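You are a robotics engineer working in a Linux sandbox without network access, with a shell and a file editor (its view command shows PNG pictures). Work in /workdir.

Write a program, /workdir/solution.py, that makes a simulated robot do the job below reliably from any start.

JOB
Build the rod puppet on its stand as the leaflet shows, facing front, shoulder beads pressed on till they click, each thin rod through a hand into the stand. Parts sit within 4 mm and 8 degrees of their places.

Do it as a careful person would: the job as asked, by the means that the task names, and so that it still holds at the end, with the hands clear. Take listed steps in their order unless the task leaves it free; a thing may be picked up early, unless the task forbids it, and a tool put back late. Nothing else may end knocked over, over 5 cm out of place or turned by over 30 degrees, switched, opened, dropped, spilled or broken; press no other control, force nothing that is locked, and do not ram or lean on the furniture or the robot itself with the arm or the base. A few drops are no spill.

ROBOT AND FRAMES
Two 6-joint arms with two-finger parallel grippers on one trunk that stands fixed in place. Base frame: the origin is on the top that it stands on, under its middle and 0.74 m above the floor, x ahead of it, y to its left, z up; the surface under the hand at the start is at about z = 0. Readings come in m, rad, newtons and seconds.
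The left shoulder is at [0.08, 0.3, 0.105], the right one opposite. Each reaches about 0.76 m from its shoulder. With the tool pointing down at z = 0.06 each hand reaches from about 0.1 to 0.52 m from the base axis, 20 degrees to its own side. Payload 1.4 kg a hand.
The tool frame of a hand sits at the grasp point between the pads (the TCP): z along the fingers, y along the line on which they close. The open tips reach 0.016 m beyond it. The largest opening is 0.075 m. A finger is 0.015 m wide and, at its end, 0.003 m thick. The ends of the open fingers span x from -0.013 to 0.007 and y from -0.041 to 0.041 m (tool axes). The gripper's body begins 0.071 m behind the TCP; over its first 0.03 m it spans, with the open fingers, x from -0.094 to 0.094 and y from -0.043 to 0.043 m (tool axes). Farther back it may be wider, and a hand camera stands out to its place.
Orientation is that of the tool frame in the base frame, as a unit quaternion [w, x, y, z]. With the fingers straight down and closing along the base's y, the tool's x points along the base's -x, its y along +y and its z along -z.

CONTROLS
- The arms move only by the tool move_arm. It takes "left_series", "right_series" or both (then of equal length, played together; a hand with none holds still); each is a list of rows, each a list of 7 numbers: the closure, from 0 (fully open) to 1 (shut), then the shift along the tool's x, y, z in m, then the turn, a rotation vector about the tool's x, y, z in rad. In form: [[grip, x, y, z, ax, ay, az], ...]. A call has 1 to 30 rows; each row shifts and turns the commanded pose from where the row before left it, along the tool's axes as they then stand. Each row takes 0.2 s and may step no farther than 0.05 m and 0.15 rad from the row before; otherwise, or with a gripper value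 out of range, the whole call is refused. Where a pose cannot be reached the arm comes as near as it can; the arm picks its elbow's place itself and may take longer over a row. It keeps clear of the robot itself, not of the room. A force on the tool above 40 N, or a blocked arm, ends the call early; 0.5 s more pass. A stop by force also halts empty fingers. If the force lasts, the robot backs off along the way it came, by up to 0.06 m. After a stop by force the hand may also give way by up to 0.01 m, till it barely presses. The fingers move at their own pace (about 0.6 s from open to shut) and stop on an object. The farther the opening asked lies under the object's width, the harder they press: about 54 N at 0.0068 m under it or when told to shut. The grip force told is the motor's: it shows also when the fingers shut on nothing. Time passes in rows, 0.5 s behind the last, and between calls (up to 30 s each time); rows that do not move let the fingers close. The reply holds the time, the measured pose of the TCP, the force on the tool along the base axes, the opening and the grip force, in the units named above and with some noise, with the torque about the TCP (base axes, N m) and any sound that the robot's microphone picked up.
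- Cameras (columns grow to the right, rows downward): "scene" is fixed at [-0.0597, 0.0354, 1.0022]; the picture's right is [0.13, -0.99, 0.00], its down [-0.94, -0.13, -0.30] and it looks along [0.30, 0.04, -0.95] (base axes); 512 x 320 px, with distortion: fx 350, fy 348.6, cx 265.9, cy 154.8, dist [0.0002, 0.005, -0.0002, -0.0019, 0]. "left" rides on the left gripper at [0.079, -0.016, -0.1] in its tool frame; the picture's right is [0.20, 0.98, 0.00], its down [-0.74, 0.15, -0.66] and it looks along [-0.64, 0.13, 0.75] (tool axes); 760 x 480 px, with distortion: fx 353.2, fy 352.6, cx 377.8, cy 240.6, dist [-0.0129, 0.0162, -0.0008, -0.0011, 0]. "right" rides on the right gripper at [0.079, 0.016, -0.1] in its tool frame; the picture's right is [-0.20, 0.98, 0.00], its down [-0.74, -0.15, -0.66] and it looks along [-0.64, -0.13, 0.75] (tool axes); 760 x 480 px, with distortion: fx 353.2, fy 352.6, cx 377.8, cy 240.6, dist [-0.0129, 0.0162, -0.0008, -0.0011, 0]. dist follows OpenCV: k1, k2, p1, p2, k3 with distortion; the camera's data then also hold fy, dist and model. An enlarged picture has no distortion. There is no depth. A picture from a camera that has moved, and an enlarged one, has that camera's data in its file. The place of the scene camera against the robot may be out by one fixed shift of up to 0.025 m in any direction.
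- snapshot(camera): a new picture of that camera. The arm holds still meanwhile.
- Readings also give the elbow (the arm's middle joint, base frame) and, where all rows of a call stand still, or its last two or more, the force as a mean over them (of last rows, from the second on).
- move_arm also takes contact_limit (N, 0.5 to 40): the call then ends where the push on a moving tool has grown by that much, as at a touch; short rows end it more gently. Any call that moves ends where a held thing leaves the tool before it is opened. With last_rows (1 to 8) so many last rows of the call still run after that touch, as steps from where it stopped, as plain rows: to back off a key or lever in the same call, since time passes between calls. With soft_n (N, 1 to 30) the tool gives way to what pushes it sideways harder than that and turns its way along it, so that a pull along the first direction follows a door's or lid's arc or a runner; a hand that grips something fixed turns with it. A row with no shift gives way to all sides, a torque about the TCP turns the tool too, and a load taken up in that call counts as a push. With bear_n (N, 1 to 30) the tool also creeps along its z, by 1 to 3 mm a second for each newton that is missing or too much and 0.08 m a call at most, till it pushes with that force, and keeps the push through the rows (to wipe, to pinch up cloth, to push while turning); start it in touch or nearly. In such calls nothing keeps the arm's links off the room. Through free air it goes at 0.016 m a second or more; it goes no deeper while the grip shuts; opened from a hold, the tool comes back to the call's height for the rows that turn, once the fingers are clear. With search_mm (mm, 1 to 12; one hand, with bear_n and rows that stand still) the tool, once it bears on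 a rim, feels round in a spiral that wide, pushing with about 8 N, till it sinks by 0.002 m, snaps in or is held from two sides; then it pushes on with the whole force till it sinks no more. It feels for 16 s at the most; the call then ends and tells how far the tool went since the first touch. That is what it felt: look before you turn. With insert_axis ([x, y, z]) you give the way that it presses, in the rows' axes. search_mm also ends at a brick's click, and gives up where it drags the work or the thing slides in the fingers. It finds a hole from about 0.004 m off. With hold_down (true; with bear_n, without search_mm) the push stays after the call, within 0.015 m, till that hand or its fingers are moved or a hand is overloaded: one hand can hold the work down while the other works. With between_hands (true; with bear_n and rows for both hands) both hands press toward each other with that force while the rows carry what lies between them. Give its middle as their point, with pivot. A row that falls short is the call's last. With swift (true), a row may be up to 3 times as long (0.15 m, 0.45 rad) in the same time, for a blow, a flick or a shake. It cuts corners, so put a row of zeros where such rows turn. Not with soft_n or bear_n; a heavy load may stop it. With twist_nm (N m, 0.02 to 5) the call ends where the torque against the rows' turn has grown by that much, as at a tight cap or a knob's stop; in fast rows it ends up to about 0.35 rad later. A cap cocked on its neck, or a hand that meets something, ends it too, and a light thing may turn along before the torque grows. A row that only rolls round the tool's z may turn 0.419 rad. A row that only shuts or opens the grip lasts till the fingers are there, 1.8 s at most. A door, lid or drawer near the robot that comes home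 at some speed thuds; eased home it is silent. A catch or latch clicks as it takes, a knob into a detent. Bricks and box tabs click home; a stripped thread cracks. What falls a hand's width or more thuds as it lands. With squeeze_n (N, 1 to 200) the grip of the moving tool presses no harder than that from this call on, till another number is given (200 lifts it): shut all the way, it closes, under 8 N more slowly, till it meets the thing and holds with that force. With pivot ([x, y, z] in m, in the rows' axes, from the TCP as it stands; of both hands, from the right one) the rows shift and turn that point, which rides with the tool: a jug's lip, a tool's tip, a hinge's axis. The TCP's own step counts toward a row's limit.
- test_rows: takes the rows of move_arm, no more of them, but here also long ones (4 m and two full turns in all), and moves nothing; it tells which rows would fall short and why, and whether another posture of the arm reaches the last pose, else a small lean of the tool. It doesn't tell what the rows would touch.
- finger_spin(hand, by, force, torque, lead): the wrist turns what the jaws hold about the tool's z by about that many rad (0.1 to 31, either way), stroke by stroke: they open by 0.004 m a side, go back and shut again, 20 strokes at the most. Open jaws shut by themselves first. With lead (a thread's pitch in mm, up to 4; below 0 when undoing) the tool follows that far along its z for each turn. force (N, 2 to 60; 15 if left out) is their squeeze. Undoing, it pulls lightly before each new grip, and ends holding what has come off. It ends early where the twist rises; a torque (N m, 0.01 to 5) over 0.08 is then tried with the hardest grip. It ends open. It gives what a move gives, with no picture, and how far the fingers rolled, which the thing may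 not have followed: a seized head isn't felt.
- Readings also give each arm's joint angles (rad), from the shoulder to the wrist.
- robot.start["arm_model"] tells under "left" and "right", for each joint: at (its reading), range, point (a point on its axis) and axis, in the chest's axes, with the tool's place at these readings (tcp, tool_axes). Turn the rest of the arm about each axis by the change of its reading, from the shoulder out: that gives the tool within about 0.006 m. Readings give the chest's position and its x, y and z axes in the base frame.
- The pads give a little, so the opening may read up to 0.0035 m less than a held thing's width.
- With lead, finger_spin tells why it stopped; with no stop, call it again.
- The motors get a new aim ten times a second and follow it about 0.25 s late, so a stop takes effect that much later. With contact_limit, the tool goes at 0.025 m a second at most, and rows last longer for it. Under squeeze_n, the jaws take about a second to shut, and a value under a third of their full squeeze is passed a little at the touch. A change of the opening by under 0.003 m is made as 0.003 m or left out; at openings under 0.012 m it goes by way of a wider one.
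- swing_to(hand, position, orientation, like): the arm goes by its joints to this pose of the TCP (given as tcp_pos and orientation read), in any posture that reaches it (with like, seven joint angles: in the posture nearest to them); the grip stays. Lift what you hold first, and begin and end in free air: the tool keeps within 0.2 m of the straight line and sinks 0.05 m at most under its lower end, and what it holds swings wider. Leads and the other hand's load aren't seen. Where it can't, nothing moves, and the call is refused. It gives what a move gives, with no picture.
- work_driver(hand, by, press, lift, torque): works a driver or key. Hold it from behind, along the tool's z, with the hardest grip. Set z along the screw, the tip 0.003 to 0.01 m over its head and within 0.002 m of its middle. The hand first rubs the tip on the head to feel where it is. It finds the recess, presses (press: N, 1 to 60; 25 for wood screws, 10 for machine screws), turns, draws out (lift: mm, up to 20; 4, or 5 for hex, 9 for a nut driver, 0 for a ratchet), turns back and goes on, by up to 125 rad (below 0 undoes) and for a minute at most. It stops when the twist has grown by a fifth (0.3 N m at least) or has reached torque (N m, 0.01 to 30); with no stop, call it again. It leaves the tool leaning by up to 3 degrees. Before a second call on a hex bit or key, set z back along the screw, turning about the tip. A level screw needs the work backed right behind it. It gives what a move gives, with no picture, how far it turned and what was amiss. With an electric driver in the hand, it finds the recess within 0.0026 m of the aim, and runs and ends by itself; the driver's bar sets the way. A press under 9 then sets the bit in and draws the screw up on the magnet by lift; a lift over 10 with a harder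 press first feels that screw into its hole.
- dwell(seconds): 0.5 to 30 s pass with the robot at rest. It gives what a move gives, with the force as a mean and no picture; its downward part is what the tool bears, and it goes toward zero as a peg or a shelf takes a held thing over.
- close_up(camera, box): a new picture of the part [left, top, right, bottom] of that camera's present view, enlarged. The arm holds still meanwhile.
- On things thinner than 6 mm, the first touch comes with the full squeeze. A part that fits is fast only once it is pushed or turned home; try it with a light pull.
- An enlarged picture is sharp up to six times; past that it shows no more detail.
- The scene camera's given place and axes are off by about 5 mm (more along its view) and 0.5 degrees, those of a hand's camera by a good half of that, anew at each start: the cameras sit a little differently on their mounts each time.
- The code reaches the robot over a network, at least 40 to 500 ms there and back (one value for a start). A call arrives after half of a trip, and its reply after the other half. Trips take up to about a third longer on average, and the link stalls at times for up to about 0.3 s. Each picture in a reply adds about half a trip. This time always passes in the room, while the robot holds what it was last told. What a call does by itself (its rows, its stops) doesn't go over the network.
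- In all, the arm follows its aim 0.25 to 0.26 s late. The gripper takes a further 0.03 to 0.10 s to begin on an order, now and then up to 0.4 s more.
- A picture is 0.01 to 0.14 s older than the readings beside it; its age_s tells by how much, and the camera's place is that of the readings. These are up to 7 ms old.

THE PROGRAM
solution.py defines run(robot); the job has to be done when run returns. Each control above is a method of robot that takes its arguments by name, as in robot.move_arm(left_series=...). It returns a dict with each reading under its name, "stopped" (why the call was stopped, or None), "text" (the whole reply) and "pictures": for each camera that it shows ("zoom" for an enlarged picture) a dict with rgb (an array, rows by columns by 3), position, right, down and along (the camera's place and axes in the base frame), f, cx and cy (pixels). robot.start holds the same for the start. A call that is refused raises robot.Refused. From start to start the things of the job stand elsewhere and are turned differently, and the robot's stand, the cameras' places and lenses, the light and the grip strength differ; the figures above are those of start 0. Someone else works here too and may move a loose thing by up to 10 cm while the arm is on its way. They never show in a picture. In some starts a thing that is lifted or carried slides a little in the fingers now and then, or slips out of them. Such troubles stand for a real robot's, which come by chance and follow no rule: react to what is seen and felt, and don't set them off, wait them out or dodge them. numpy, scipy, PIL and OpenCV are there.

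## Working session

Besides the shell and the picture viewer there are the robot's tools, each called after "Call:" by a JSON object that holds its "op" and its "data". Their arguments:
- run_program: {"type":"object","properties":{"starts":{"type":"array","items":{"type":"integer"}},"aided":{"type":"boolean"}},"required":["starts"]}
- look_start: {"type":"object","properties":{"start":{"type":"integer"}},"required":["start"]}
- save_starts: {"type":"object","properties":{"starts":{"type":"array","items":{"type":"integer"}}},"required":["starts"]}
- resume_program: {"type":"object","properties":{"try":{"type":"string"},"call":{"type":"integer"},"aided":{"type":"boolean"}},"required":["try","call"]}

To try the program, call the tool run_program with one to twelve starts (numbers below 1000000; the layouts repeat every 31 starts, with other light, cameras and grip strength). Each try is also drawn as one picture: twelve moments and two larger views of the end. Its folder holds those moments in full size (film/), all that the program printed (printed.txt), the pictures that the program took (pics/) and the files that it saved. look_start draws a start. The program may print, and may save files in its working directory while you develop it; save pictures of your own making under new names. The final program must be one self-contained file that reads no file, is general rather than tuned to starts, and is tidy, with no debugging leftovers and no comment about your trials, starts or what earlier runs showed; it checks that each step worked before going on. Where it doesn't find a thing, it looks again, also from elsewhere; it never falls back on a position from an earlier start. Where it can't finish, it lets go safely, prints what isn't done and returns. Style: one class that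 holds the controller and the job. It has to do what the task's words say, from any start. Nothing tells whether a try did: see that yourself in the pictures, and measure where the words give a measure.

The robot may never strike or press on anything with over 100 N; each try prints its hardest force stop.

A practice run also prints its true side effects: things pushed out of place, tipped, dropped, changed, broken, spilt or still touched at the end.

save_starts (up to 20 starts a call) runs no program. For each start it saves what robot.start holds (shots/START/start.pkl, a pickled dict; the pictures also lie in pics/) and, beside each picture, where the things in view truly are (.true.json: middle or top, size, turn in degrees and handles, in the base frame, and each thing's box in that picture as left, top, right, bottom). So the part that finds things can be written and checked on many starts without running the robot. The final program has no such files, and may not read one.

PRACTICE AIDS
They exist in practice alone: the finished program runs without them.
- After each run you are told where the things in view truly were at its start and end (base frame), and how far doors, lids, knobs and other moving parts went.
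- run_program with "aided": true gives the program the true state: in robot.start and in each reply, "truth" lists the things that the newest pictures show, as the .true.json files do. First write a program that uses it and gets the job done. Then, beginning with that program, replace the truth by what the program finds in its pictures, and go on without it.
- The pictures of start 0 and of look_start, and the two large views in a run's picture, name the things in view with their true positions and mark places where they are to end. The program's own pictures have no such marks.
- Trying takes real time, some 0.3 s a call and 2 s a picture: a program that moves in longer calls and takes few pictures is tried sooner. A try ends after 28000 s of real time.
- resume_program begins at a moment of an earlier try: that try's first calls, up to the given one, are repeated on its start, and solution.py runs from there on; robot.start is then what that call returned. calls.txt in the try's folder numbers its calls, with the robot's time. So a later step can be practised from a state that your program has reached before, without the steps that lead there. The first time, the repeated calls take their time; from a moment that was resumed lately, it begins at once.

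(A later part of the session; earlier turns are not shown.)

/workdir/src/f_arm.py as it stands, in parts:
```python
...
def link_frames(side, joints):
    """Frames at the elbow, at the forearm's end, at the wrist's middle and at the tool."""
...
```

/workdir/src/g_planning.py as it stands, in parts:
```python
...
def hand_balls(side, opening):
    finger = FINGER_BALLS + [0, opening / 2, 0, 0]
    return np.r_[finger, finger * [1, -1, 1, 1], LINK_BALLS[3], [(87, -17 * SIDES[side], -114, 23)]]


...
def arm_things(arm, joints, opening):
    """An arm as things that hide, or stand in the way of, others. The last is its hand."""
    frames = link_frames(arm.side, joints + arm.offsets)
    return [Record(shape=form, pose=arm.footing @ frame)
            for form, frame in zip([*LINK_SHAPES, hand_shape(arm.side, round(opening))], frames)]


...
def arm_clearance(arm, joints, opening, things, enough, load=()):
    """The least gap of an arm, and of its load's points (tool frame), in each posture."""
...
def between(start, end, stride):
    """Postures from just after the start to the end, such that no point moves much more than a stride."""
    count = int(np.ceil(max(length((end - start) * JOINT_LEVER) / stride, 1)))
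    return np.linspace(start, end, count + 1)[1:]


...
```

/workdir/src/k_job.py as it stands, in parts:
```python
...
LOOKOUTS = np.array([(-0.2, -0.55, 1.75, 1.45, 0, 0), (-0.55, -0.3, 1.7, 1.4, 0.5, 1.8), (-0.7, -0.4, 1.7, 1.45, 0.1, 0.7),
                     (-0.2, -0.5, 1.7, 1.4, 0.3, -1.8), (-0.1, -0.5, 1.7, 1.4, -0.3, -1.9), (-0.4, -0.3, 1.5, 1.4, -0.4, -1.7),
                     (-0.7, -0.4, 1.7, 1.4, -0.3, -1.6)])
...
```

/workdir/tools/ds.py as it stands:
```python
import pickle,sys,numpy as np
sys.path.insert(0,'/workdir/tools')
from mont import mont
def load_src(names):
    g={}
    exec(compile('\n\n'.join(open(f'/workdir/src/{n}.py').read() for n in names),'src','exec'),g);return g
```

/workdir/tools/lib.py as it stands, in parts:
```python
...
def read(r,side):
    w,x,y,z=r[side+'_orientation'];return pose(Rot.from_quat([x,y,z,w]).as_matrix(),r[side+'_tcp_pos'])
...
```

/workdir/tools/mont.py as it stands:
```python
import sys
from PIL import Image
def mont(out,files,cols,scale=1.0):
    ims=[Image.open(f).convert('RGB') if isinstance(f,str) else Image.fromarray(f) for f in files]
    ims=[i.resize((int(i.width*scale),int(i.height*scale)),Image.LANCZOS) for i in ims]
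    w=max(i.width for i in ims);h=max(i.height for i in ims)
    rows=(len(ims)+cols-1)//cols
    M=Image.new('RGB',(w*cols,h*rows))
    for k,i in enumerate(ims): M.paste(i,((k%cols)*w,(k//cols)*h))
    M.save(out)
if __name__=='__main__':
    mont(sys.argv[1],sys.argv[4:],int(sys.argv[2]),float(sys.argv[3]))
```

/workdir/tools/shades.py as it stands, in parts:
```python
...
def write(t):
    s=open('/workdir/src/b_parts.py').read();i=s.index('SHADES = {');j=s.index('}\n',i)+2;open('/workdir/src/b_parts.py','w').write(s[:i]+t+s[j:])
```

```bash
cd /workdir && cat src/d_table.py src/e_finding.py src/f_arm.py
```

```text
# ---------------------------------------------------------------- the table's grain as a map

MAP_LOW, MAP_SIZE = np.array([-250, -850]), np.array([1150, 1700])


def table_colour(views):
    """The logarithm of the table's colour in one camera: the commonest reddish brown that it sees."""
    pixels = np.concatenate([view.rgb[::6, ::6].reshape(-1, 3) for view in views]).astype(float) + 8
    redness = np.log(pixels[:, 0] / pixels[:, 1])
    reddish = np.percentile(redness, 92)
    return np.log(np.median(pixels[np.abs(redness - reddish + 0.04) < 0.09], 0)).astype(np.float32)


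def pixel_grid(view, step):
    return np.stack(np.meshgrid(*(np.arange(step / 2 - 0.5, size, step) for size in view.size)), -1)


def likeness(view, pixels, colour):
    return LIKENESS[colour, tone_cells(tones(view, pixels))]


def table_grain(view, steepness):
    """The grain of the bare table in a view, seen from straight above at one cell to the mm, and where it is valid."""
    grid = pixel_grid(view, 4)
    tone, lines = tones(view, grid), sight_lines(view, grid)
    bare = (np.abs(tone[..., :2]) < 0.14).all(-1) & (np.abs(tone[..., 2] + 0.3) < 0.9) & (lines[..., 2] < -steepness)
    bare = ndimage.median_filter(bare, 3)
    if bare.sum() < 50:
        return None
    cells = np.clip(on_level(view, grid[bare])[:, :2] - MAP_LOW, 0, MAP_SIZE).astype(int)
    low, size = cells.min(0), np.ptp(cells, axis=0)
    if size.min() < 40:
        return None
    lens = np.array([[view.f, 0, view.centre[0]], [0, view.f, view.centre[1]], [0, 0, 1]])
    warp = lens @ invert(view.pose)[:3] @ np.c_[[0, 1, 0, 0], [1, 0, 0, 0], [*(low + MAP_LOW), 0, 1]]
    level, valid = (cv2.warpPerspective(image, warp, tuple(size[::-1].tolist()), flags=cv2.WARP_INVERSE_MAP | cv2.INTER_LINEAR)
                    for image in (np.log(view.rgb[..., 1] + np.float32(8)), cv2.resize(bare.astype(np.float32), view.size)))
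    valid = (valid > 0.8).astype(np.float32)
    fine, coarse = (cv2.GaussianBlur(level * valid, (0, 0), s) / (cv2.GaussianBlur(valid, (0, 0), s) + 1e-6) for s in (0.8, 5))
    return Record(grain=np.clip(fine - coarse, -0.08, 0.08) * valid, valid=valid > 0, low=low,
                  window=tuple(slice(a, a + n) for a, n in zip(low, size)))


def extend_map(chart, view, steepness):
    seen = table_grain(view, steepness)
    if seen:
        np.copyto(chart[seen.window], seen.grain, where=chart[seen.window] == 0)


def match_grain(view, chart, reach, half=16):
    """Pixels of the view and the places on the map whose grain they show."""
    seen, pixels, places = table_grain(view, 0.36), [], []
    if not seen:
        return np.zeros((0, 2)), np.zeros((0, 3))
    whole = cv2.blur((seen.valid & (chart[seen.window] != 0)).astype(np.float32), (2 * half + 1,) * 2,
                     borderType=cv2.BORDER_CONSTANT) > 0.98
    cells = np.unique((on_level(view, pixel_grid(view, 36 if reach > 10 else 22)).reshape(-1, 3)[:, :2] - MAP_LOW) // 14, axis=0)
    cells = 14 * cells.astype(int)
    wide = half + reach
    cells = cells[np.all((cells >= np.maximum(seen.low, wide)) & (cells < np.minimum(seen.low + whole.shape, MAP_SIZE - wide)), 1)]
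    for cell in cells[whole[tuple((cells - seen.low).T)]]:
        (i, j), (k, m) = cell, cell - seen.low
        scores = cv2.matchTemplate(chart[i - wide:i + wide + 1, j - wide:j + wide + 1],
                                   seen.grain[k - half:k + half + 1, m - half:m + half + 1], cv2.TM_CCOEFF_NORMED)
        a, b = np.unravel_index(scores.argmax(), scores.shape)
        top = scores[max(a - 1, 0):a + 2, max(b - 1, 0):b + 2]
        if top.shape != (3, 3) or top[1, 1] < 0.55:
            continue
        mixed = (top[0, 2] + top[2, 0] - top[0, 0] - top[2, 2]) / 4
        bend = np.array([[2 * top[1, 1] - top[0, 1] - top[2, 1], mixed], [mixed, 2 * top[1, 1] - top[1, 0] - top[1, 2]]])
        if np.linalg.eigvalsh(bend)[0] > 0.01:
            between = np.linalg.solve(bend, [top[2, 1] - top[0, 1], top[1, 2] - top[1, 0]]) / 2
            pixels.append(project(view, [*(cell + MAP_LOW), 0]))
            places.append([*(cell + MAP_LOW + (a, b) - reach + between), 0])
    return np.reshape(pixels, (-1, 2)), np.reshape(places, (-1, 3))


def solve_view(view, prior, spread):
    """Sets a view's pose, and its doubt, from its matches with the map. Gives the matches' errors in pixels."""
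    def errors(step):
        view.pose = prior @ from_step(step)
        return (project(view, view.places) - view.pixels).ravel()

    step, belief = to_step(invert(prior) @ view.pose), np.linalg.inv(doubt_of(spread, 0.3 * spread))
    for width in (8, 3, 1.2, 0.7, 0.7):
        gaps = errors(step)
        slopes = np.array([errors(step + 1e-5 * unit_step) - gaps for unit_step in np.eye(6)]) / 1e-5
        weighted = slopes * np.repeat(1 / (1 + (length(gaps.reshape(-1, 2)) / width) ** 2) ** 2, 2) / 0.4 ** 2
        view.doubt = np.linalg.inv(belief + weighted @ slopes.T)
        step = step - view.doubt @ (belief @ step + weighted @ gaps)
    return errors(step).reshape(-1, 2)


def locate_view(view, chart, reaches):
    """Corrects the pose of a hand camera's view by the table's grain. Tells whether that worked."""
    prior = view.pose
    for reach in reaches:
        view.pixels, view.places = match_grain(view, chart, reach)
        if len(view.pixels) >= 8:
            flat = on_level(view, view.pixels)[:, :2]
            agreed = cv2.findHomography(flat, view.places[:, :2], cv2.RANSAC, 0.7 + reach / 25)[1][:, 0] > 0
            view.pixels, view.places = view.pixels[agreed], view.places[agreed]
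        if len(view.pixels) >= 8 and reach > 10:
            start = view.pose
            def errors(step):
                view.pose = start @ from_step(step)
                return np.r_[(project(view, view.places) - view.pixels).ravel(), step[:3] / 10]
            errors(least_squares(errors, np.zeros(6)).x)
        if len(view.pixels) < 8 or (length(solve_view(view, prior, reaches[0] / 5)) < 0.8 + reach / 25).sum() < 8:
            view.pose = prior
            return False
    return True
# ---------------------------------------------------------------- finding things on the table

def level_map(views, grid, colour, height):
    """How much the views agree that a colour lies at this height over each place of the grid."""
    points = np.dstack([grid, np.full(grid.shape[:2], height)]).astype(np.float32)
    total, count = np.zeros(grid.shape[:2]), np.full(grid.shape[:2], 0.2)
    for view in views:
        pixels = project(view, points)
        shown = inside(view, pixels)
        if shown.any():
            window = ndimage.find_objects(shown.astype(int))[0]
            shown = shown[window] * sample(view.unhidden, pixels[window] / 8 - 0.44)
            total[window] += shown * likeness(view, pixels[window], colour)
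            count[window] += shown
    return (total / count).astype(np.float32)


def likely_poses(kind, rest, views, middle, reach, count, cell=3):
    """Poses, about a middle, at which the colours seen from above suit a thing that rests in the given way."""
    form = SHAPES[kind]
    grid = middle + np.stack(np.meshgrid(*(np.arange(-r, r, cell) for r in reach), indexing="ij"), -1)
    half = int((length(apply(rest, form.middle)[:2]) + form.radius + 20) / cell)
    eye = 1e4 * UP
    lines = unit(np.c_[np.indices((2 * half + 1,) * 2).reshape(2, -1).T * cell - half * cell, np.zeros((2 * half + 1) ** 2)] - eye)
    depth, colours, _ = (a.reshape(2 * half + 1, -1) for a in hit_things([thing_at(kind, rest)], eye, lines))
    layers = []
    for colour in set(colours.ravel()) - {NOTHING, BORE}:
        patch = (colours == colour).astype(np.float32)
        if patch.sum() > 0.05 * (colours != NOTHING).sum():
            ring = cv2.dilate(patch, cv2.getStructuringElement(cv2.MORPH_ELLIPSE, (11, 11))) - patch
            layers.append((level_map(views, grid, colour, eye[2] - np.median(depth[patch > 0])),
                           patch / patch.sum() - 0.7 * ring / ring.sum()))
    yaws = np.arange(0, 360, 360 if kind in ROUND and abs(rest[2, 2]) > 0.99 else 5)
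    best, turn = np.full(grid.shape[:2], -np.inf), np.zeros(grid.shape[:2])
    for yaw in yaws:
        spin = cv2.getRotationMatrix2D((half, half), float(yaw), 1)
        score = sum(cv2.filter2D(level, -1, cv2.warpAffine(kernel, spin, kernel.shape)) for level, kernel in layers)
        best, turn = np.maximum(score, best), np.where(score > best, np.radians(yaw), turn)
    peaks = np.argwhere((best == ndimage.maximum_filter(best, 7)) & (best > 0.1))
    peaks = sorted(map(tuple, peaks), key=lambda peak: -best[peak])[:count]
    return [upright(*grid[peak], turn[peak]) @ rest for peak in peaks]


def best_views(views, point, count):
    """The views that show a point largest."""
    def size(view):
        pixel = project(view, point)
        return inside(view, pixel, 12) * sample(view.unhidden, pixel[None, None] / 8)[0, 0] * view.f / length(point - view.pose[:3, 3])

    return [view for view in sorted(views, key=size, reverse=True)[:count] if size(view) > 0]


def try_pose(kind, frame, views, things):
    """The thing fitted near a pose on the table, turned whichever way suits the views best."""
    views, trials = best_views(views, apply(frame, SHAPES[kind].middle), 4), []
    turns = 1 if kind in ROUND or frame[2, 2] < 0.99 else 8 if kind == "head" else 2
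    for yaw in np.arange(turns) * 2 * np.pi / turns:
        thing = thing_at(kind, frame @ upright(0, 0, yaw))
        prior = thing.pose, sliding_doubt(thing, 3, 15 if kind == "head" else 5)
        thing.doubt = prior[1]
        trials.append((search(thing, views, things), thing, prior))
    trials = sorted(trials, key=lambda trial: -trial[0])[:2]
    for _, thing, prior in trials:
        thing.doubt = prior[1] / 4
        search(thing, views, things)
        refine([thing], views, things, [prior])
    return max((thing for _, thing, _ in trials), key=lambda thing: thing.support)


def sliding_doubt(thing, slide, turn):
    """The doubt of a thing that rests on the table."""
    tip = 0.05 if abs(thing.pose[2, 2]) > 0.999 else 2.5
    return doubt_of((slide, slide, 0.2 + tip / 3), (tip, tip, turn), pose(thing.pose[:3, :3].T, thing.shape.middle))
# ---------------------------------------------------------------- the arms

# Joints, as counted here: azimuth, shoulder, elbow, wrist pitch, wrist yaw, roll.
SIDES = {"left": 1, "right": -1}
JOINT_LOW = np.array([-2.5, -1.53, 0.45, -1.53, -1.53, -2.05])
JOINT_HIGH = np.array([2.5, 2.05, 3.0, 1.53, 1.53, 2.05])
UPPER_ARM, FOREARM, FOREARM_BEND, WRIST = 264.0, 252.24, 0.24017, 74.3
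WRIST_TO_TOOL = np.array([44.0, 0.0, 166.0])
WIDEST = 75.0
FINGERTIP = np.array([6.5, 1.5, 16.0])
# Sections through a finger: z, least x, thickness. Its edge on the camera's side is at x = 7.5.
FINGER = np.array([(16, -6, 3.4), (-10, -28, 7.2), (-17, -35, 8.5), (-41, -62, 18), (-56, -95, 24), (-68, -95, 24)])


def arm_base(side):
    return np.array([60.0, 300.0 * SIDES[side], 105.0])


def joint_turn(angles, axis, then=(0, 0, 0)):
    """Poses that turn by the angles about x, y or z and then step along the turned axes."""
    frames = np.tile(np.eye(4), (*np.shape(angles), 1, 1))
    i, j = (axis + 1) % 3, (axis + 2) % 3
    frames[..., i, i] = frames[..., j, j] = np.cos(angles)
    frames[..., j, i], frames[..., i, j] = np.sin(angles), -np.sin(angles)
    frames[..., :3, 3] = frames[..., :3, :3] @ np.asarray(then, float)
    return frames


def link_frames(side, joints):
    """Frames at the elbow, at the forearm's end, at the wrist's middle and at the tool."""
    q = np.moveaxis(joints, -1, 0)
    elbow = shift(arm_base(side)) @ joint_turn(q[0], 2, (20, 0, 0)) @ joint_turn(q[1], 1, UPPER_ARM * UP)
    forearm = elbow @ joint_turn(q[2] - FOREARM_BEND, 1, FOREARM * UP)
    wrist = forearm @ joint_turn(q[3] + FOREARM_BEND, 1, WRIST * UP)
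    return elbow, forearm, wrist, wrist @ joint_turn(-q[4], 0) @ joint_turn(q[5], 2, WRIST_TO_TOOL)


def solve_joints(side, tools):
    """The joint angles for tool poses; not a number where they are out of reach."""
    wrist = tools[..., :3, 3] - tools[..., :3, :3] @ WRIST_TO_TOOL - arm_base(side)
    azimuth = np.arctan2(wrist[..., 1], wrist[..., 0])
    turn = joint_turn(-azimuth, 2) @ tools
    slant = np.arctan2(turn[..., 0, 2], turn[..., 2, 2]) % (2 * np.pi)
    out, up = length(wrist[..., :2]) - 20 - WRIST * np.sin(slant), wrist[..., 2] - WRIST * np.cos(slant)
    with np.errstate(invalid="ignore"):
        bend = np.arccos((out ** 2 + up ** 2 - UPPER_ARM ** 2 - FOREARM ** 2) / (2 * UPPER_ARM * FOREARM))
    shoulder = np.arctan2(out, up) - np.arctan2(FOREARM * np.sin(bend), UPPER_ARM + FOREARM * np.cos(bend))
    return np.stack([azimuth, shoulder, bend + FOREARM_BEND, slant - shoulder - bend - FOREARM_BEND,
                     np.arcsin(np.clip(turn[..., 1, 2], -1, 1)), np.arctan2(turn[..., 1, 0], turn[..., 1, 1])], -1)


def joint_room(joints):
    """How far the tightest joint is from its limit."""
    return np.nan_to_num(np.minimum(joints - JOINT_LOW, JOINT_HIGH - joints), nan=-1).min(-1)


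def tool_at(arm, joints):
    """Where the tool truly is, on the table's map, when the joints read so."""
    return arm.footing @ link_frames(arm.side, joints + arm.offsets)[3]


def joints_for(arm, tools):
    return solve_joints(arm.side, invert(arm.footing) @ tools) - arm.offsets


def calibrate(arm):
    """Fits an arm's footing, joint offsets and camera mount to its located views. Gives the weighted errors."""
    spread = np.r_[15, 15, 4, np.full(3, 0.02), np.full(6, 0.05), np.full(3, arm.mount_spread), np.full(3, 0.006)]
    joints, unseen, weights = (np.array(column) for column in zip(*(
        (s.joints, invert(s.pose), np.linalg.cholesky(np.linalg.inv(s.doubt + doubt_of(0.4, 0.12))).T) for s in arm.sightings)))

    def errors(values):
        arm.calibration, actual, foot = values, values * spread, shift(arm_base(arm.side) * [1, 1, 0])
        arm.footing = foot @ from_step(actual[:6]) @ invert(foot)
        arm.offsets, arm.mount = actual[6:12], arm.given_mount @ from_step(actual[12:])
        gaps = unseen @ tool_at(arm, joints) @ arm.mount
        gaps = np.c_[gaps[:, :3, 3], Rotation.from_matrix(gaps[:, :3, :3]).as_rotvec()]
        return np.r_[(weights @ gaps[..., None]).ravel(), values]

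    return errors(least_squares(errors, arm.calibration, loss="soft_l1", f_scale=2, ftol=1e-4).x)


def find_fingertips(views, mount, opening):
    """The camera's mount, shifted so that the open fingers' tips lie where its views show them, or None."""
    view = Record(**{**vars(views[0]), "pose": mount})
    tips = np.array([(FINGERTIP + [0, opening / 2, 0]) * [1, side, 1] for side in (-1, 1)])
    found = []
    for tip in tips:
        ahead = unit(project(view, tip) - project(view, tip - 10 * UP))
        steps = np.arange(-40, 40, 0.25)
        grid = project(view, tip) + steps[:, None, None] * ahead + steps[:, None] * ahead[::-1] * [1, -1]
        redness = np.percentile([sample(v.rgb, grid).astype(float) @ [1, 0, -1] for v in views], 75, axis=0)
        blobs = ndimage.label(redness < (np.percentile(redness[:40], 8) + np.median(redness[-100:])) / 2)[0]
        rows, columns = np.nonzero(blobs == 1 + np.bincount(blobs[0], minlength=2)[1:].argmax())
        if not len(rows):
            return None
        found.append(grid[rows.max(), int(round(columns[rows > rows.max() - 10].mean()))])

    def errors(offset):
        view.pose = shift(offset) @ mount
        return (project(view, tips) - found).ravel()

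    result = least_squares(errors, np.zeros(3))
    return shift(result.x) @ mount if np.abs(result.fun).max() < 2.5 and length(result.x) < 14 else None
```

```bash
cd /workdir && cat src/g_planning.py src/k_job.py solution.py tools/ga.py
```

```text
# ---------------------------------------------------------------- keeping clear

def beads_along(start, end, radius, count):
    return [(*place, radius) for place in np.linspace(start, end, count)]


# Balls (x, y, z, radius) that cover the links, in the frames that link_frames gives.
LINK_BALLS = [np.array(balls) for balls in (
    beads_along((0, 0, -150), (0, 0, -50), 45, 3) + [(0, 0, 0, 55)],
    beads_along((-45, 0, -215), (-8, 0, -50), 48, 4) + [(0, 0, 0, 48)],
    [(-15, 0, -35, 45), (-25, 0, 0, 48)],
    [ball for y in (-35, -12, 12, 35) for ball in beads_along((-84, y, -78), (-6, y, -78), 18, 4)]
    + beads_along((-44, 0, -115), (-44, 0, -185), 36, 3) + [(-84, 0, -102, 20)] + beads_along((0, 0, -124), (64, 0, -118), 15, 4))]


def finger_balls():
    balls = []
    for z in (14, 10, 5, -1, -8, -16, -25, -35, -46, -58):
        least, thickness = (np.interp(-z, -FINGER[:, 0], column) for column in FINGER.T[1:])
        radius = thickness / 2
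        balls += beads_along((least + radius, radius, z), (7.5 - radius, radius, z), radius, 4 if z > 0 else 6)
    return np.array(balls)


FINGER_BALLS = finger_balls()


def hand_balls(side, opening):
    finger = FINGER_BALLS + [0, opening / 2, 0, 0]
    return np.r_[finger, finger * [1, -1, 1, 1], LINK_BALLS[3], [(87, -17 * SIDES[side], -114, 23)]]


def thing_balls(thing):
    points = line_points(thing.shape, np.array([500.0, 0, 0]), 9)[0]
    return points[np.unique(points // 7, axis=0, return_index=True)[1]]


@functools.lru_cache(64)
def hand_shape(side, opening):
    fingers = [block([(x, way * (opening / 2 + y), z) for z, least, thick in FINGER[first:last] for x in (least, 7.5)
                      for y in (0, thick)], GREY) for way in (-1, 1) for first, last in ((0, 3), (2, 4), (3, 6))]
    camera = -17 * SIDES[side]
    return shape(lathe([(29, -90, GREY), (29, -200, GREY), (0, -200)], (-44, 0, 0))
                 + limb((-16, 0, -125), (85, camera, -120), 9, 9, [(0, GREY)]),
                 [*fingers, box((-96, 7), (-48, 48), (-90, -61), GREY), box((-95, -72), (-20, 20), (-111, -90), GREY),
                  box((76, 100), (camera - 13, camera + 13), (-127, -109), GREY)])


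LINK_SHAPES = [shape([cone for *at, radius in balls for cone in ball(at, radius - 4, GREY)]) for balls in LINK_BALLS[:3]]
TURRET = shape(lathe([(58, 0, GREY), (45, 20, GREY), (58, 110, GREY), (40, 160, GREY), (0, 160)]))
MAST = shape(lathe([(58, 0, GREY), (58, 15, GREY), (35, 60, GREY), (35, 1000)]))


def arm_things(arm, joints, opening):
    """An arm as things that hide, or stand in the way of, others. The last is its hand."""
    frames = link_frames(arm.side, joints + arm.offsets)
    return [Record(shape=form, pose=arm.footing @ frame)
            for form, frame in zip([*LINK_SHAPES, hand_shape(arm.side, round(opening))], frames)]


def clearance(centres, radii, things, enough):
    """For each row of balls, the least gap to the things and to the table, counted up to what is enough."""
    gaps = np.minimum((centres[..., 2] - radii).min(1), enough)
    for thing in things:
        squares = ((centres - apply(thing.pose, thing.shape.middle)) ** 2).sum(2)
        rows, columns = np.nonzero(squares < (thing.shape.radius + radii + enough) ** 2)
        if len(rows):
            found = gap_to_shape(thing.shape, apply(invert(thing.pose), centres[rows, columns]))
            np.minimum.at(gaps, rows, found - radii[columns])
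    return gaps


def arm_clearance(arm, joints, opening, things, enough, load=()):
    """The least gap of an arm, and of its load's points (tool frame), in each posture."""
    groups = [*LINK_BALLS[:3], np.r_[hand_balls(arm.side, opening), np.c_[np.reshape(load, (-1, 3)), np.ones(len(load))]]]
    frames = arm.footing @ np.array(link_frames(arm.side, joints + arm.offsets))
    centres = np.concatenate([balls[:, :3] @ frame[:, :3, :3].transpose(0, 2, 1) + frame[:, None, :3, 3]
                              for balls, frame in zip(groups, frames)], 1)
    return clearance(centres, np.concatenate(groups)[:, 3], things, enough)


JOINT_LEVER = np.array([400, 400, 350, 250, 200, 130])


def between(start, end, stride):
    """Postures from just after the start to the end, such that no point moves much more than a stride."""
    count = int(np.ceil(max(length((end - start) * JOINT_LEVER) / stride, 1)))
    return np.linspace(start, end, count + 1)[1:]


def find_way(start, goal, gap_of, wanted=28):
    """Postures that lead from start to goal with a good gap to everything, or None."""
    ends = np.array([start, goal])
    end_gaps = gap_of(ends, wanted)

    def free_steps(a, b):
        path = between(a, b, 12)
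        needed = (end_gaps - 3 + 0.12 * length((path[:, None] - ends) * JOINT_LEVER)).min(1)
        blocked = np.flatnonzero(gap_of(path, wanted) < np.minimum(needed, wanted - 3))
        return (path[:max(blocked[0] - 1, 0)], False) if len(blocked) else (path, True)

    def grow(tree, towards):
        branch = min(tree, key=lambda branch: length((branch[-1] - towards) * JOINT_LEVER))
        steps, arrived = free_steps(branch[-1], towards)
        if len(steps):
            tree.append([*branch, steps[-1]])
        return len(steps), arrived

    if free_steps(start, goal)[1]:
        return [goal]
    chance, trees, ways = np.random.default_rng(0), ([[start]], [[goal]]), []
    for turn in range(600):
        near = ends[turn % 2] + chance.random() ** 2 * (ends[1 - turn % 2] - ends[turn % 2])
        near = near + (chance.normal(size=6) * 70 - [0, 90, 30, 0, 0, 0]) / JOINT_LEVER * chance.uniform(0.3, 1 + turn / 200)
        if grow(trees[turn % 2], np.clip(near, JOINT_LOW + 0.06, JOINT_HIGH - 0.06))[0]:
            if grow(trees[1 - turn % 2], trees[turn % 2][-1][-1])[1]:
                ways.append(trees[0][-1] + trees[1][-1][-2::-1])
        if len(ways) >= 3:
            break
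    if not ways:
        return None
    way = min(ways, key=lambda way: length(np.diff(way, axis=0) * JOINT_LEVER).sum())
    short = [start]
    while len(way) > 1:
        way = way[next(k for k in range(len(way) - 1, 0, -1) if k == 1 or free_steps(way[0], way[k])[1]):]
        short.append(way[0])
    return short[1:]
# ---------------------------------------------------------------- the job

FRICTION = np.array([6, 17, 17, 13, 13, 12]) * 1e-3
# High postures of the left arm, close to its base, from which its camera overlooks the table.
LOOKOUTS = np.array([(-0.2, -0.55, 1.75, 1.45, 0, 0), (-0.55, -0.3, 1.7, 1.4, 0.5, 1.8), (-0.7, -0.4, 1.7, 1.45, 0.1, 0.7),
                     (-0.2, -0.5, 1.7, 1.4, 0.3, -1.8), (-0.1, -0.5, 1.7, 1.4, -0.3, -1.9), (-0.4, -0.3, 1.5, 1.4, -0.4, -1.7),
                     (-0.7, -0.4, 1.7, 1.4, -0.3, -1.6)])


class Setback(Exception):
    """A step did not work as it should."""


class PuppetBuilder:
    def __init__(self, robot):
        self.robot = robot
        self.things, self.room, self.balance = {}, [Record(shape=MAST, pose=np.eye(4))], {}
        self.chart = np.zeros(MAP_SIZE, np.float32)
        self.scene = pinhole(robot.start["pictures"]["scene"])
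        self.arms = [Record(side=side, footing=np.eye(4), offsets=np.zeros(6), calibration=np.zeros(18), mount_spread=4,
                            sightings=[], closure=0.0, held=None, lost=True, lag=np.outer([-1, 1], FRICTION))
                     for side in SIDES]
        self.take_readings(robot.start)
        for arm in self.arms:
            arm.lens = pinhole(robot.start["pictures"][arm.side])
            arm.mount = arm.given_mount = invert(arm.tool) @ arm.lens.pose
            arm.command = arm.joints

    # ------------------------------------------------------------ moving

    def take_readings(self, reply):
        for arm in self.arms:
            w, x, y, z = reply[arm.side + "_orientation"]
            tool = pose(Rotation.from_quat([x, y, z, w]).as_matrix(), 1000 * np.array(reply[arm.side + "_tcp_pos"]))
            arm.joints = solve_joints(arm.side, tool)
            arm.tool, arm.opening = tool_at(arm, arm.joints), 1000 * reply[arm.side + "_opening"]
        return reply

    def other(self, arm):
        return self.arms[arm is self.arms[0]]

    def play(self, arm, postures, **options):
        """Commands the postures, one to a row. Gives the last reply."""
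        for first in range(0, len(postures), 30):
            part = np.array([arm.command, *postures[first:first + 30]])
            tools = link_frames(arm.side, part)[3]
            rows = [[arm.closure, *(to_step(invert(a) @ b) / [1000, 1000, 1000, 1, 1, 1]).tolist()]
                    for a, b in zip(tools, tools[1:])]
            reply = self.take_readings(self.robot.move_arm(**{arm.side + "_series": rows}, **options))
            arm.command = part[-1]
            if reply["stopped"] or np.abs(arm.command - arm.joints).max() > 0.12:
                arm.command, arm.lost = arm.joints, True
                raise Setback(f"the {arm.side} arm was stopped: {reply['stopped']}")
        return reply

    def regain(self, arm):
        """Makes the commanded pose known again, for the rows build on it."""
        tool, q, sign = link_frames(arm.side, arm.joints)[3], arm.joints, SIDES[arm.side]
        x, y, z, w = Rotation.from_matrix(tool[:3, :3]).as_quat()
        like = np.array([-sign * q[0], q[1], 0, q[2], q[3], sign * q[4] + np.pi / 2, -sign * q[5]])
        try:
            self.take_readings(self.robot.swing_to(hand=arm.side, position=(tool[:3, 3] / 1000).tolist(),
                                                   orientation=[w, x, y, z], like=like.tolist()))
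            arm.command, arm.lost = q, False
        except self.robot.Refused:
            pass

    def sweep(self, arm, corners, stride=45):
        """Moves by the joints through the postures, easing in and out."""
        corners = np.array([arm.command, *corners])
        far = np.r_[0, np.cumsum(length(np.diff(corners, axis=0) * np.maximum(JOINT_LEVER, 330)))]
        count = int(np.ceil(far[-1] / stride)) + 4
        paces = np.minimum(np.minimum(np.arange(count) + 1, count - np.arange(count)) / 4, 1)
        path = [np.array([np.interp(there, far, angles) for angles in corners.T])
                for there in np.r_[0, np.cumsum(paces)] / paces.sum() * far[-1]]
        turns = Rotation.from_matrix(link_frames(arm.side, np.array(path))[3][:, :3, :3])
        splits = np.ceil((turns[:-1].inv() * turns[1:]).magnitude() / 0.145 + 1e-9).astype(int)
        self.play(arm, [q for a, b, n in zip(path, path[1:], splits) for q in np.linspace(a, b, n + 1)[1:]] + [corners[-1]])

    def glide(self, arm, tool, pace=5.0, **options):
        """Moves the tool on a straight line, leading each joint by the lag that its friction causes."""
        start, step = arm.joints, to_step(invert(arm.tool) @ tool)
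        count = int(np.ceil(max(length(step[:3]), 150 * length(step[3:]), 0.1) / pace))
        path = joints_for(arm, np.array([arm.tool @ from_step(step * k / count) for k in range(count + 1)]))
        if joint_room(path).min() < -0.02:
            raise Setback("out of reach")
        way = np.sign(np.diff(path, axis=0)) * (np.ptp(path, axis=0) * JOINT_LEVER > 0.3)
        commands = path[1:] + arm.lag.mean(0) + way * np.ptp(arm.lag, axis=0) / 2
        reply = self.play(arm, [commands[0] - path[1] + path[0], *commands, commands[-1]], **options)
        for j in np.flatnonzero(way[-1] * np.sign(path[-1] - start) > 0):
            arm.lag[int(way[-1, j] > 0), j] = np.clip(arm.command[j] - arm.joints[j], -2.5 * FRICTION[j], 2.5 * FRICTION[j])
        return reply

    # ------------------------------------------------------------ seeing

    def prepare(self, view, camera, frame, error):
        view.pose, view.error, view.balance = frame, error, self.balance.get(camera)
        view.robot = [thing for arm in self.arms for thing in arm_things(arm, arm.joints, arm.opening)] + self.room[:1]
        for k, arm in enumerate(self.arms):
            if arm.side == camera:
                view.robot[4 * k + 3].pose = frame @ invert(arm.mount)
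        grid = pixel_grid(view, 8)
        hidden = hit_things(view.robot, frame[:3, 3], sight_lines(view, grid).reshape(-1, 3))[2] >= 0
        view.unhidden = 1 - hidden.reshape(grid.shape[:2]).astype(np.float32)
        return view

    def snapshot(self, arm):
        """A view from a hand's camera, placed by the table's grain where that shows, else by the arm's joints."""
        view = pinhole(self.robot.snapshot(camera=arm.side)["pictures"][arm.side])
        view.balance = self.balance.setdefault(arm.side, table_colour([view]))
        view.pose, view.joints = arm.tool @ arm.mount, arm.joints
        view.located = locate_view(view, self.chart, (7, 3) if len(arm.sightings) > 6 else (70, 10, 3))
        if view.located:
            arm.sightings.append(Record(**{**vars(view), "rgb": None}))
            calibrate(arm)
            arm.tool = tool_at(arm, arm.joints)
        return self.prepare(view, arm.side, view.pose, 0.3 if view.located else 1.2)

    def enlarge(self, camera, view, pixel, zoom):
        half = np.array(view.size) / zoom / 2
        pixel = np.clip(pixel, half, view.size - half)
        reply = self.robot.close_up(camera=camera, box=[int(round(v)) for v in (*(pixel - half), *(pixel + half))])
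        return self.prepare(pinhole(reply["pictures"]["zoom"]), camera, view.pose, view.error)

    def scan_table(self):
        """Enlarged views of the scene camera that together cover the table before the robot."""
        self.scene.rgb = self.robot.snapshot(camera="scene")["pictures"]["scene"]["rgb"]
        self.scene.error = 0.5
        self.scene.balance = self.balance.setdefault("scene", table_colour([self.scene]))
        zoom = np.clip(1.2 * length(self.scene.pose[:3, 3] - (300, 0, 0)) / self.scene.f, 2, 6)
        grid = pixel_grid(self.scene, 2)
        near = (np.abs(on_level(self.scene, grid)[..., :2] - (300, 0)) < (400, 720)).all(-1)
        pixels = grid[ndimage.binary_opening(near & (likeness(self.scene, grid, TABLE) > 0.3))]
        tile = 0.96 * np.array(self.scene.size) / zoom
        tiles, counts = np.unique((pixels - pixels.min(0)) // tile, axis=0, return_counts=True)
        return [self.enlarge("scene", self.scene, pixels.min(0) + (index + 0.5) * tile, zoom)
                for index in tiles[counts * 4 > 0.06 * tile.prod()]]

    def level_scene(self, tiles, views):
        """Corrects the scene camera's tilt and height, so that the hands' views agree best with its map."""
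        given = self.scene.pose
        sightings = [(s, s.pose, project(self.scene, s.places)) for arm in self.arms for s in arm.sightings]

        def errors(change):
            self.scene.pose = pose(rotation([change[0] / 1000, change[1] / 1000, 0]) @ given[:3, :3], given[:3, 3] + change[2] * UP)
            gaps = [change / 10]
            for sighting, first, pixels in sightings:
                sighting.places = on_level(self.scene, pixels)
                sighting.pose = shift((sighting.places - on_level(Record(**{**vars(sighting), "pose": first}), sighting.pixels)).mean(0)) @ first
                gaps.append(np.arcsinh(solve_view(sighting, sighting.pose, 30).ravel() / 0.4))
            return np.concatenate(gaps + [calibrate(arm) for arm in self.arms])

        change = np.zeros(3)
        for _ in range(2):
            gaps = errors(change)
            change -= np.linalg.lstsq(np.array([errors(change + step) - gaps for step in 2 * np.eye(3)]).T / 2, gaps)[0]
        errors(change)
        self.chart[:] = 0
        for view, frame in zip(tiles + views, [self.scene.pose] * len(tiles) + [s.pose for s, _, _ in sightings]):
            view.robot = [Record(shape=part.shape, pose=frame @ invert(view.pose) @ part.pose) for part in view.robot]
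            view.pose = frame
            extend_map(self.chart, view, 0.3 if frame is self.scene.pose else 0.6)

    def survey(self):
        """Raises both arms, maps the table and calibrates the arms against that map. Gives the views."""
        mirrors = [np.array([SIDES[arm.side], 1, 1, 1, SIDES[arm.side], SIDES[arm.side]]) for arm in self.arms]
        for arm, mirror in zip(self.arms, mirrors):
            self.sweep(arm, [arm.joints - [0, 0.6, 0, 0, 0, 0]])
            self.regain(arm)
            self.sweep(arm, [LOOKOUTS[0] * mirror])
        tiles, views = self.scan_table(), []
        for tile in tiles:
            extend_map(self.chart, tile, 0.3)
        for arm, mirror in zip(self.arms, mirrors):
            seen = []
            for lookout in np.roll(LOOKOUTS, -1, 0):
                self.sweep(arm, [lookout * mirror])
                seen.append(self.snapshot(arm))
            self.balance[arm.side] = table_colour(seen)
            for view in seen:
                view.balance = self.balance[arm.side]
            mount = find_fingertips(seen, arm.given_mount, arm.opening)
            if mount is not None:
                arm.given_mount, arm.mount_spread = mount, 0.1
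            views += [view for view in seen if view.located]
            if len(arm.sightings) < 3:
                raise Setback(f"the {arm.side} camera does not find its place on the table")
        self.level_scene(tiles, views)
        return tiles + views
import os
os.environ['OPENBLAS_NUM_THREADS']='1'
import sys;sys.path.insert(0,'/workdir/tools')
from ga import *
def run(robot):
    t0=time.process_time()
    b=PuppetBuilder(robot);V=b.survey();b.robot=None
    pickle.dump((vars(b),V),open('survey.pkl','wb'));b.robot=robot
    print(len(V),time.process_time()-t0,[(len(a.sightings),a.mount_spread) for a in b.arms])
    if int(os.getcwd().split('start')[1]) not in(0,4,7): return
    arm=b.arms[0];import lib
    rng=np.random.default_rng(0);L=[]
    T0=pose(lib.toolR(np.radians(150),np.radians(-38)),[310,110,190])
    for i in range(12):
        T=shift(rng.normal(0,10,3))@T0
        b.sweep(arm,[joints_for(arm,shift(rng.normal(0,10,3)+[0,0,30])@T),joints_for(arm,shift([0,0,25])@T)])
        for z in(18,12,8,5,3,1.5,-2,-6,4,3,2):
            if z in(8,): T=shift([*rng.normal(0,1.2,2),0])@T
            g=shift([0,0,z])@T;q0=arm.joints;r=b.glide(arm,g,2.5);L.append((i,z,g,arm.tool,q0,joints_for(arm,g),arm.joints,arm.command,r['left_contact_force']))
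    pickle.dump(L,open('glide.pkl','wb'))
from ds import *
import glob,os,time
G=load_src([os.path.basename(f)[:-3] for f in sorted(glob.glob('/workdir/src/*.py'))]);globals().update({k:v for k,v in G.items() if k[:2]!='__'})
np.set_printoptions(precision=2,suppress=True,linewidth=160)
```

```bash
cd /workdir && cat tools/ds.py && python - <<'E'
import re
s=open('src/k_job.py').read()
s=s.replace("[(-0.2, -0.55, 1.75, 1.45, 0, 0), (-0.55, -0.3, 1.7, 1.4, 0.5, 1.8)","[(-0.4, -0.55, 1.75, 1.45, 0, 0), (-0.65, -0.3, 1.7, 1.4, 0.5, 1.8)")
open('src/k_job.py','w').write(s)
E
cat > tmp/t.py <<'E'
import sys;sys.path.insert(0,'/workdir/tools')
from ga import *
arms=[Record(side=s,footing=np.eye(4),offsets=np.zeros(6)) for s in SIDES]
L=LOOKOUTS
m=np.array([-1,1,1,1,-1,-1])
oth=arm_things(arms[1],L[0]*m,75)+[Record(shape=MAST,pose=np.eye(4))]
for a,b in zip(L,np.roll(L,-1,0)):
    P=between(a,b,15)
    fr=link_frames('left',P)[3];hb=hand_balls('left',75)
    c=hb[:,:3]@fr[:,:3,:3].transpose(0,2,1)+fr[:,None,:3,3]
    print((c[...,1]+hb[:,3]).max()-300,(c[...,2]-hb[:,3]).min(),(c[...,0]+hb[:,3]).max(),arm_clearance(arms[0],P,75,oth,200).min())
E
python tmp/t.py
```

```text
import pickle,sys,numpy as np
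sys.path.insert(0,'/workdir/tools')
from mont import mont
def load_src(names):
    g={}
    exec(compile('\n\n'.join(open(f'/workdir/src/{n}.py').read() for n in names),'src','exec'),g);return g
69.28968361840782 214.20278028979482 367.0070238182113 157.9250127219044
41.237216124593374 211.45170707134463 362.14151244406617 165.00095331632892
48.47524369161715 211.70910326795374 334.93436892512295 155.65112483161244
45.926452615668154 240.78974953842044 333.773193975282 160.04441205550248
24.820281326836664 270.51675561923446 334.2588880676831 161.0215398842739
-30.913585149146343 241.19090482628613 329.1144080962232 77.84729573315786
3.133326786757493 217.74735042375622 283.8256022547624 76.7692277322395
```

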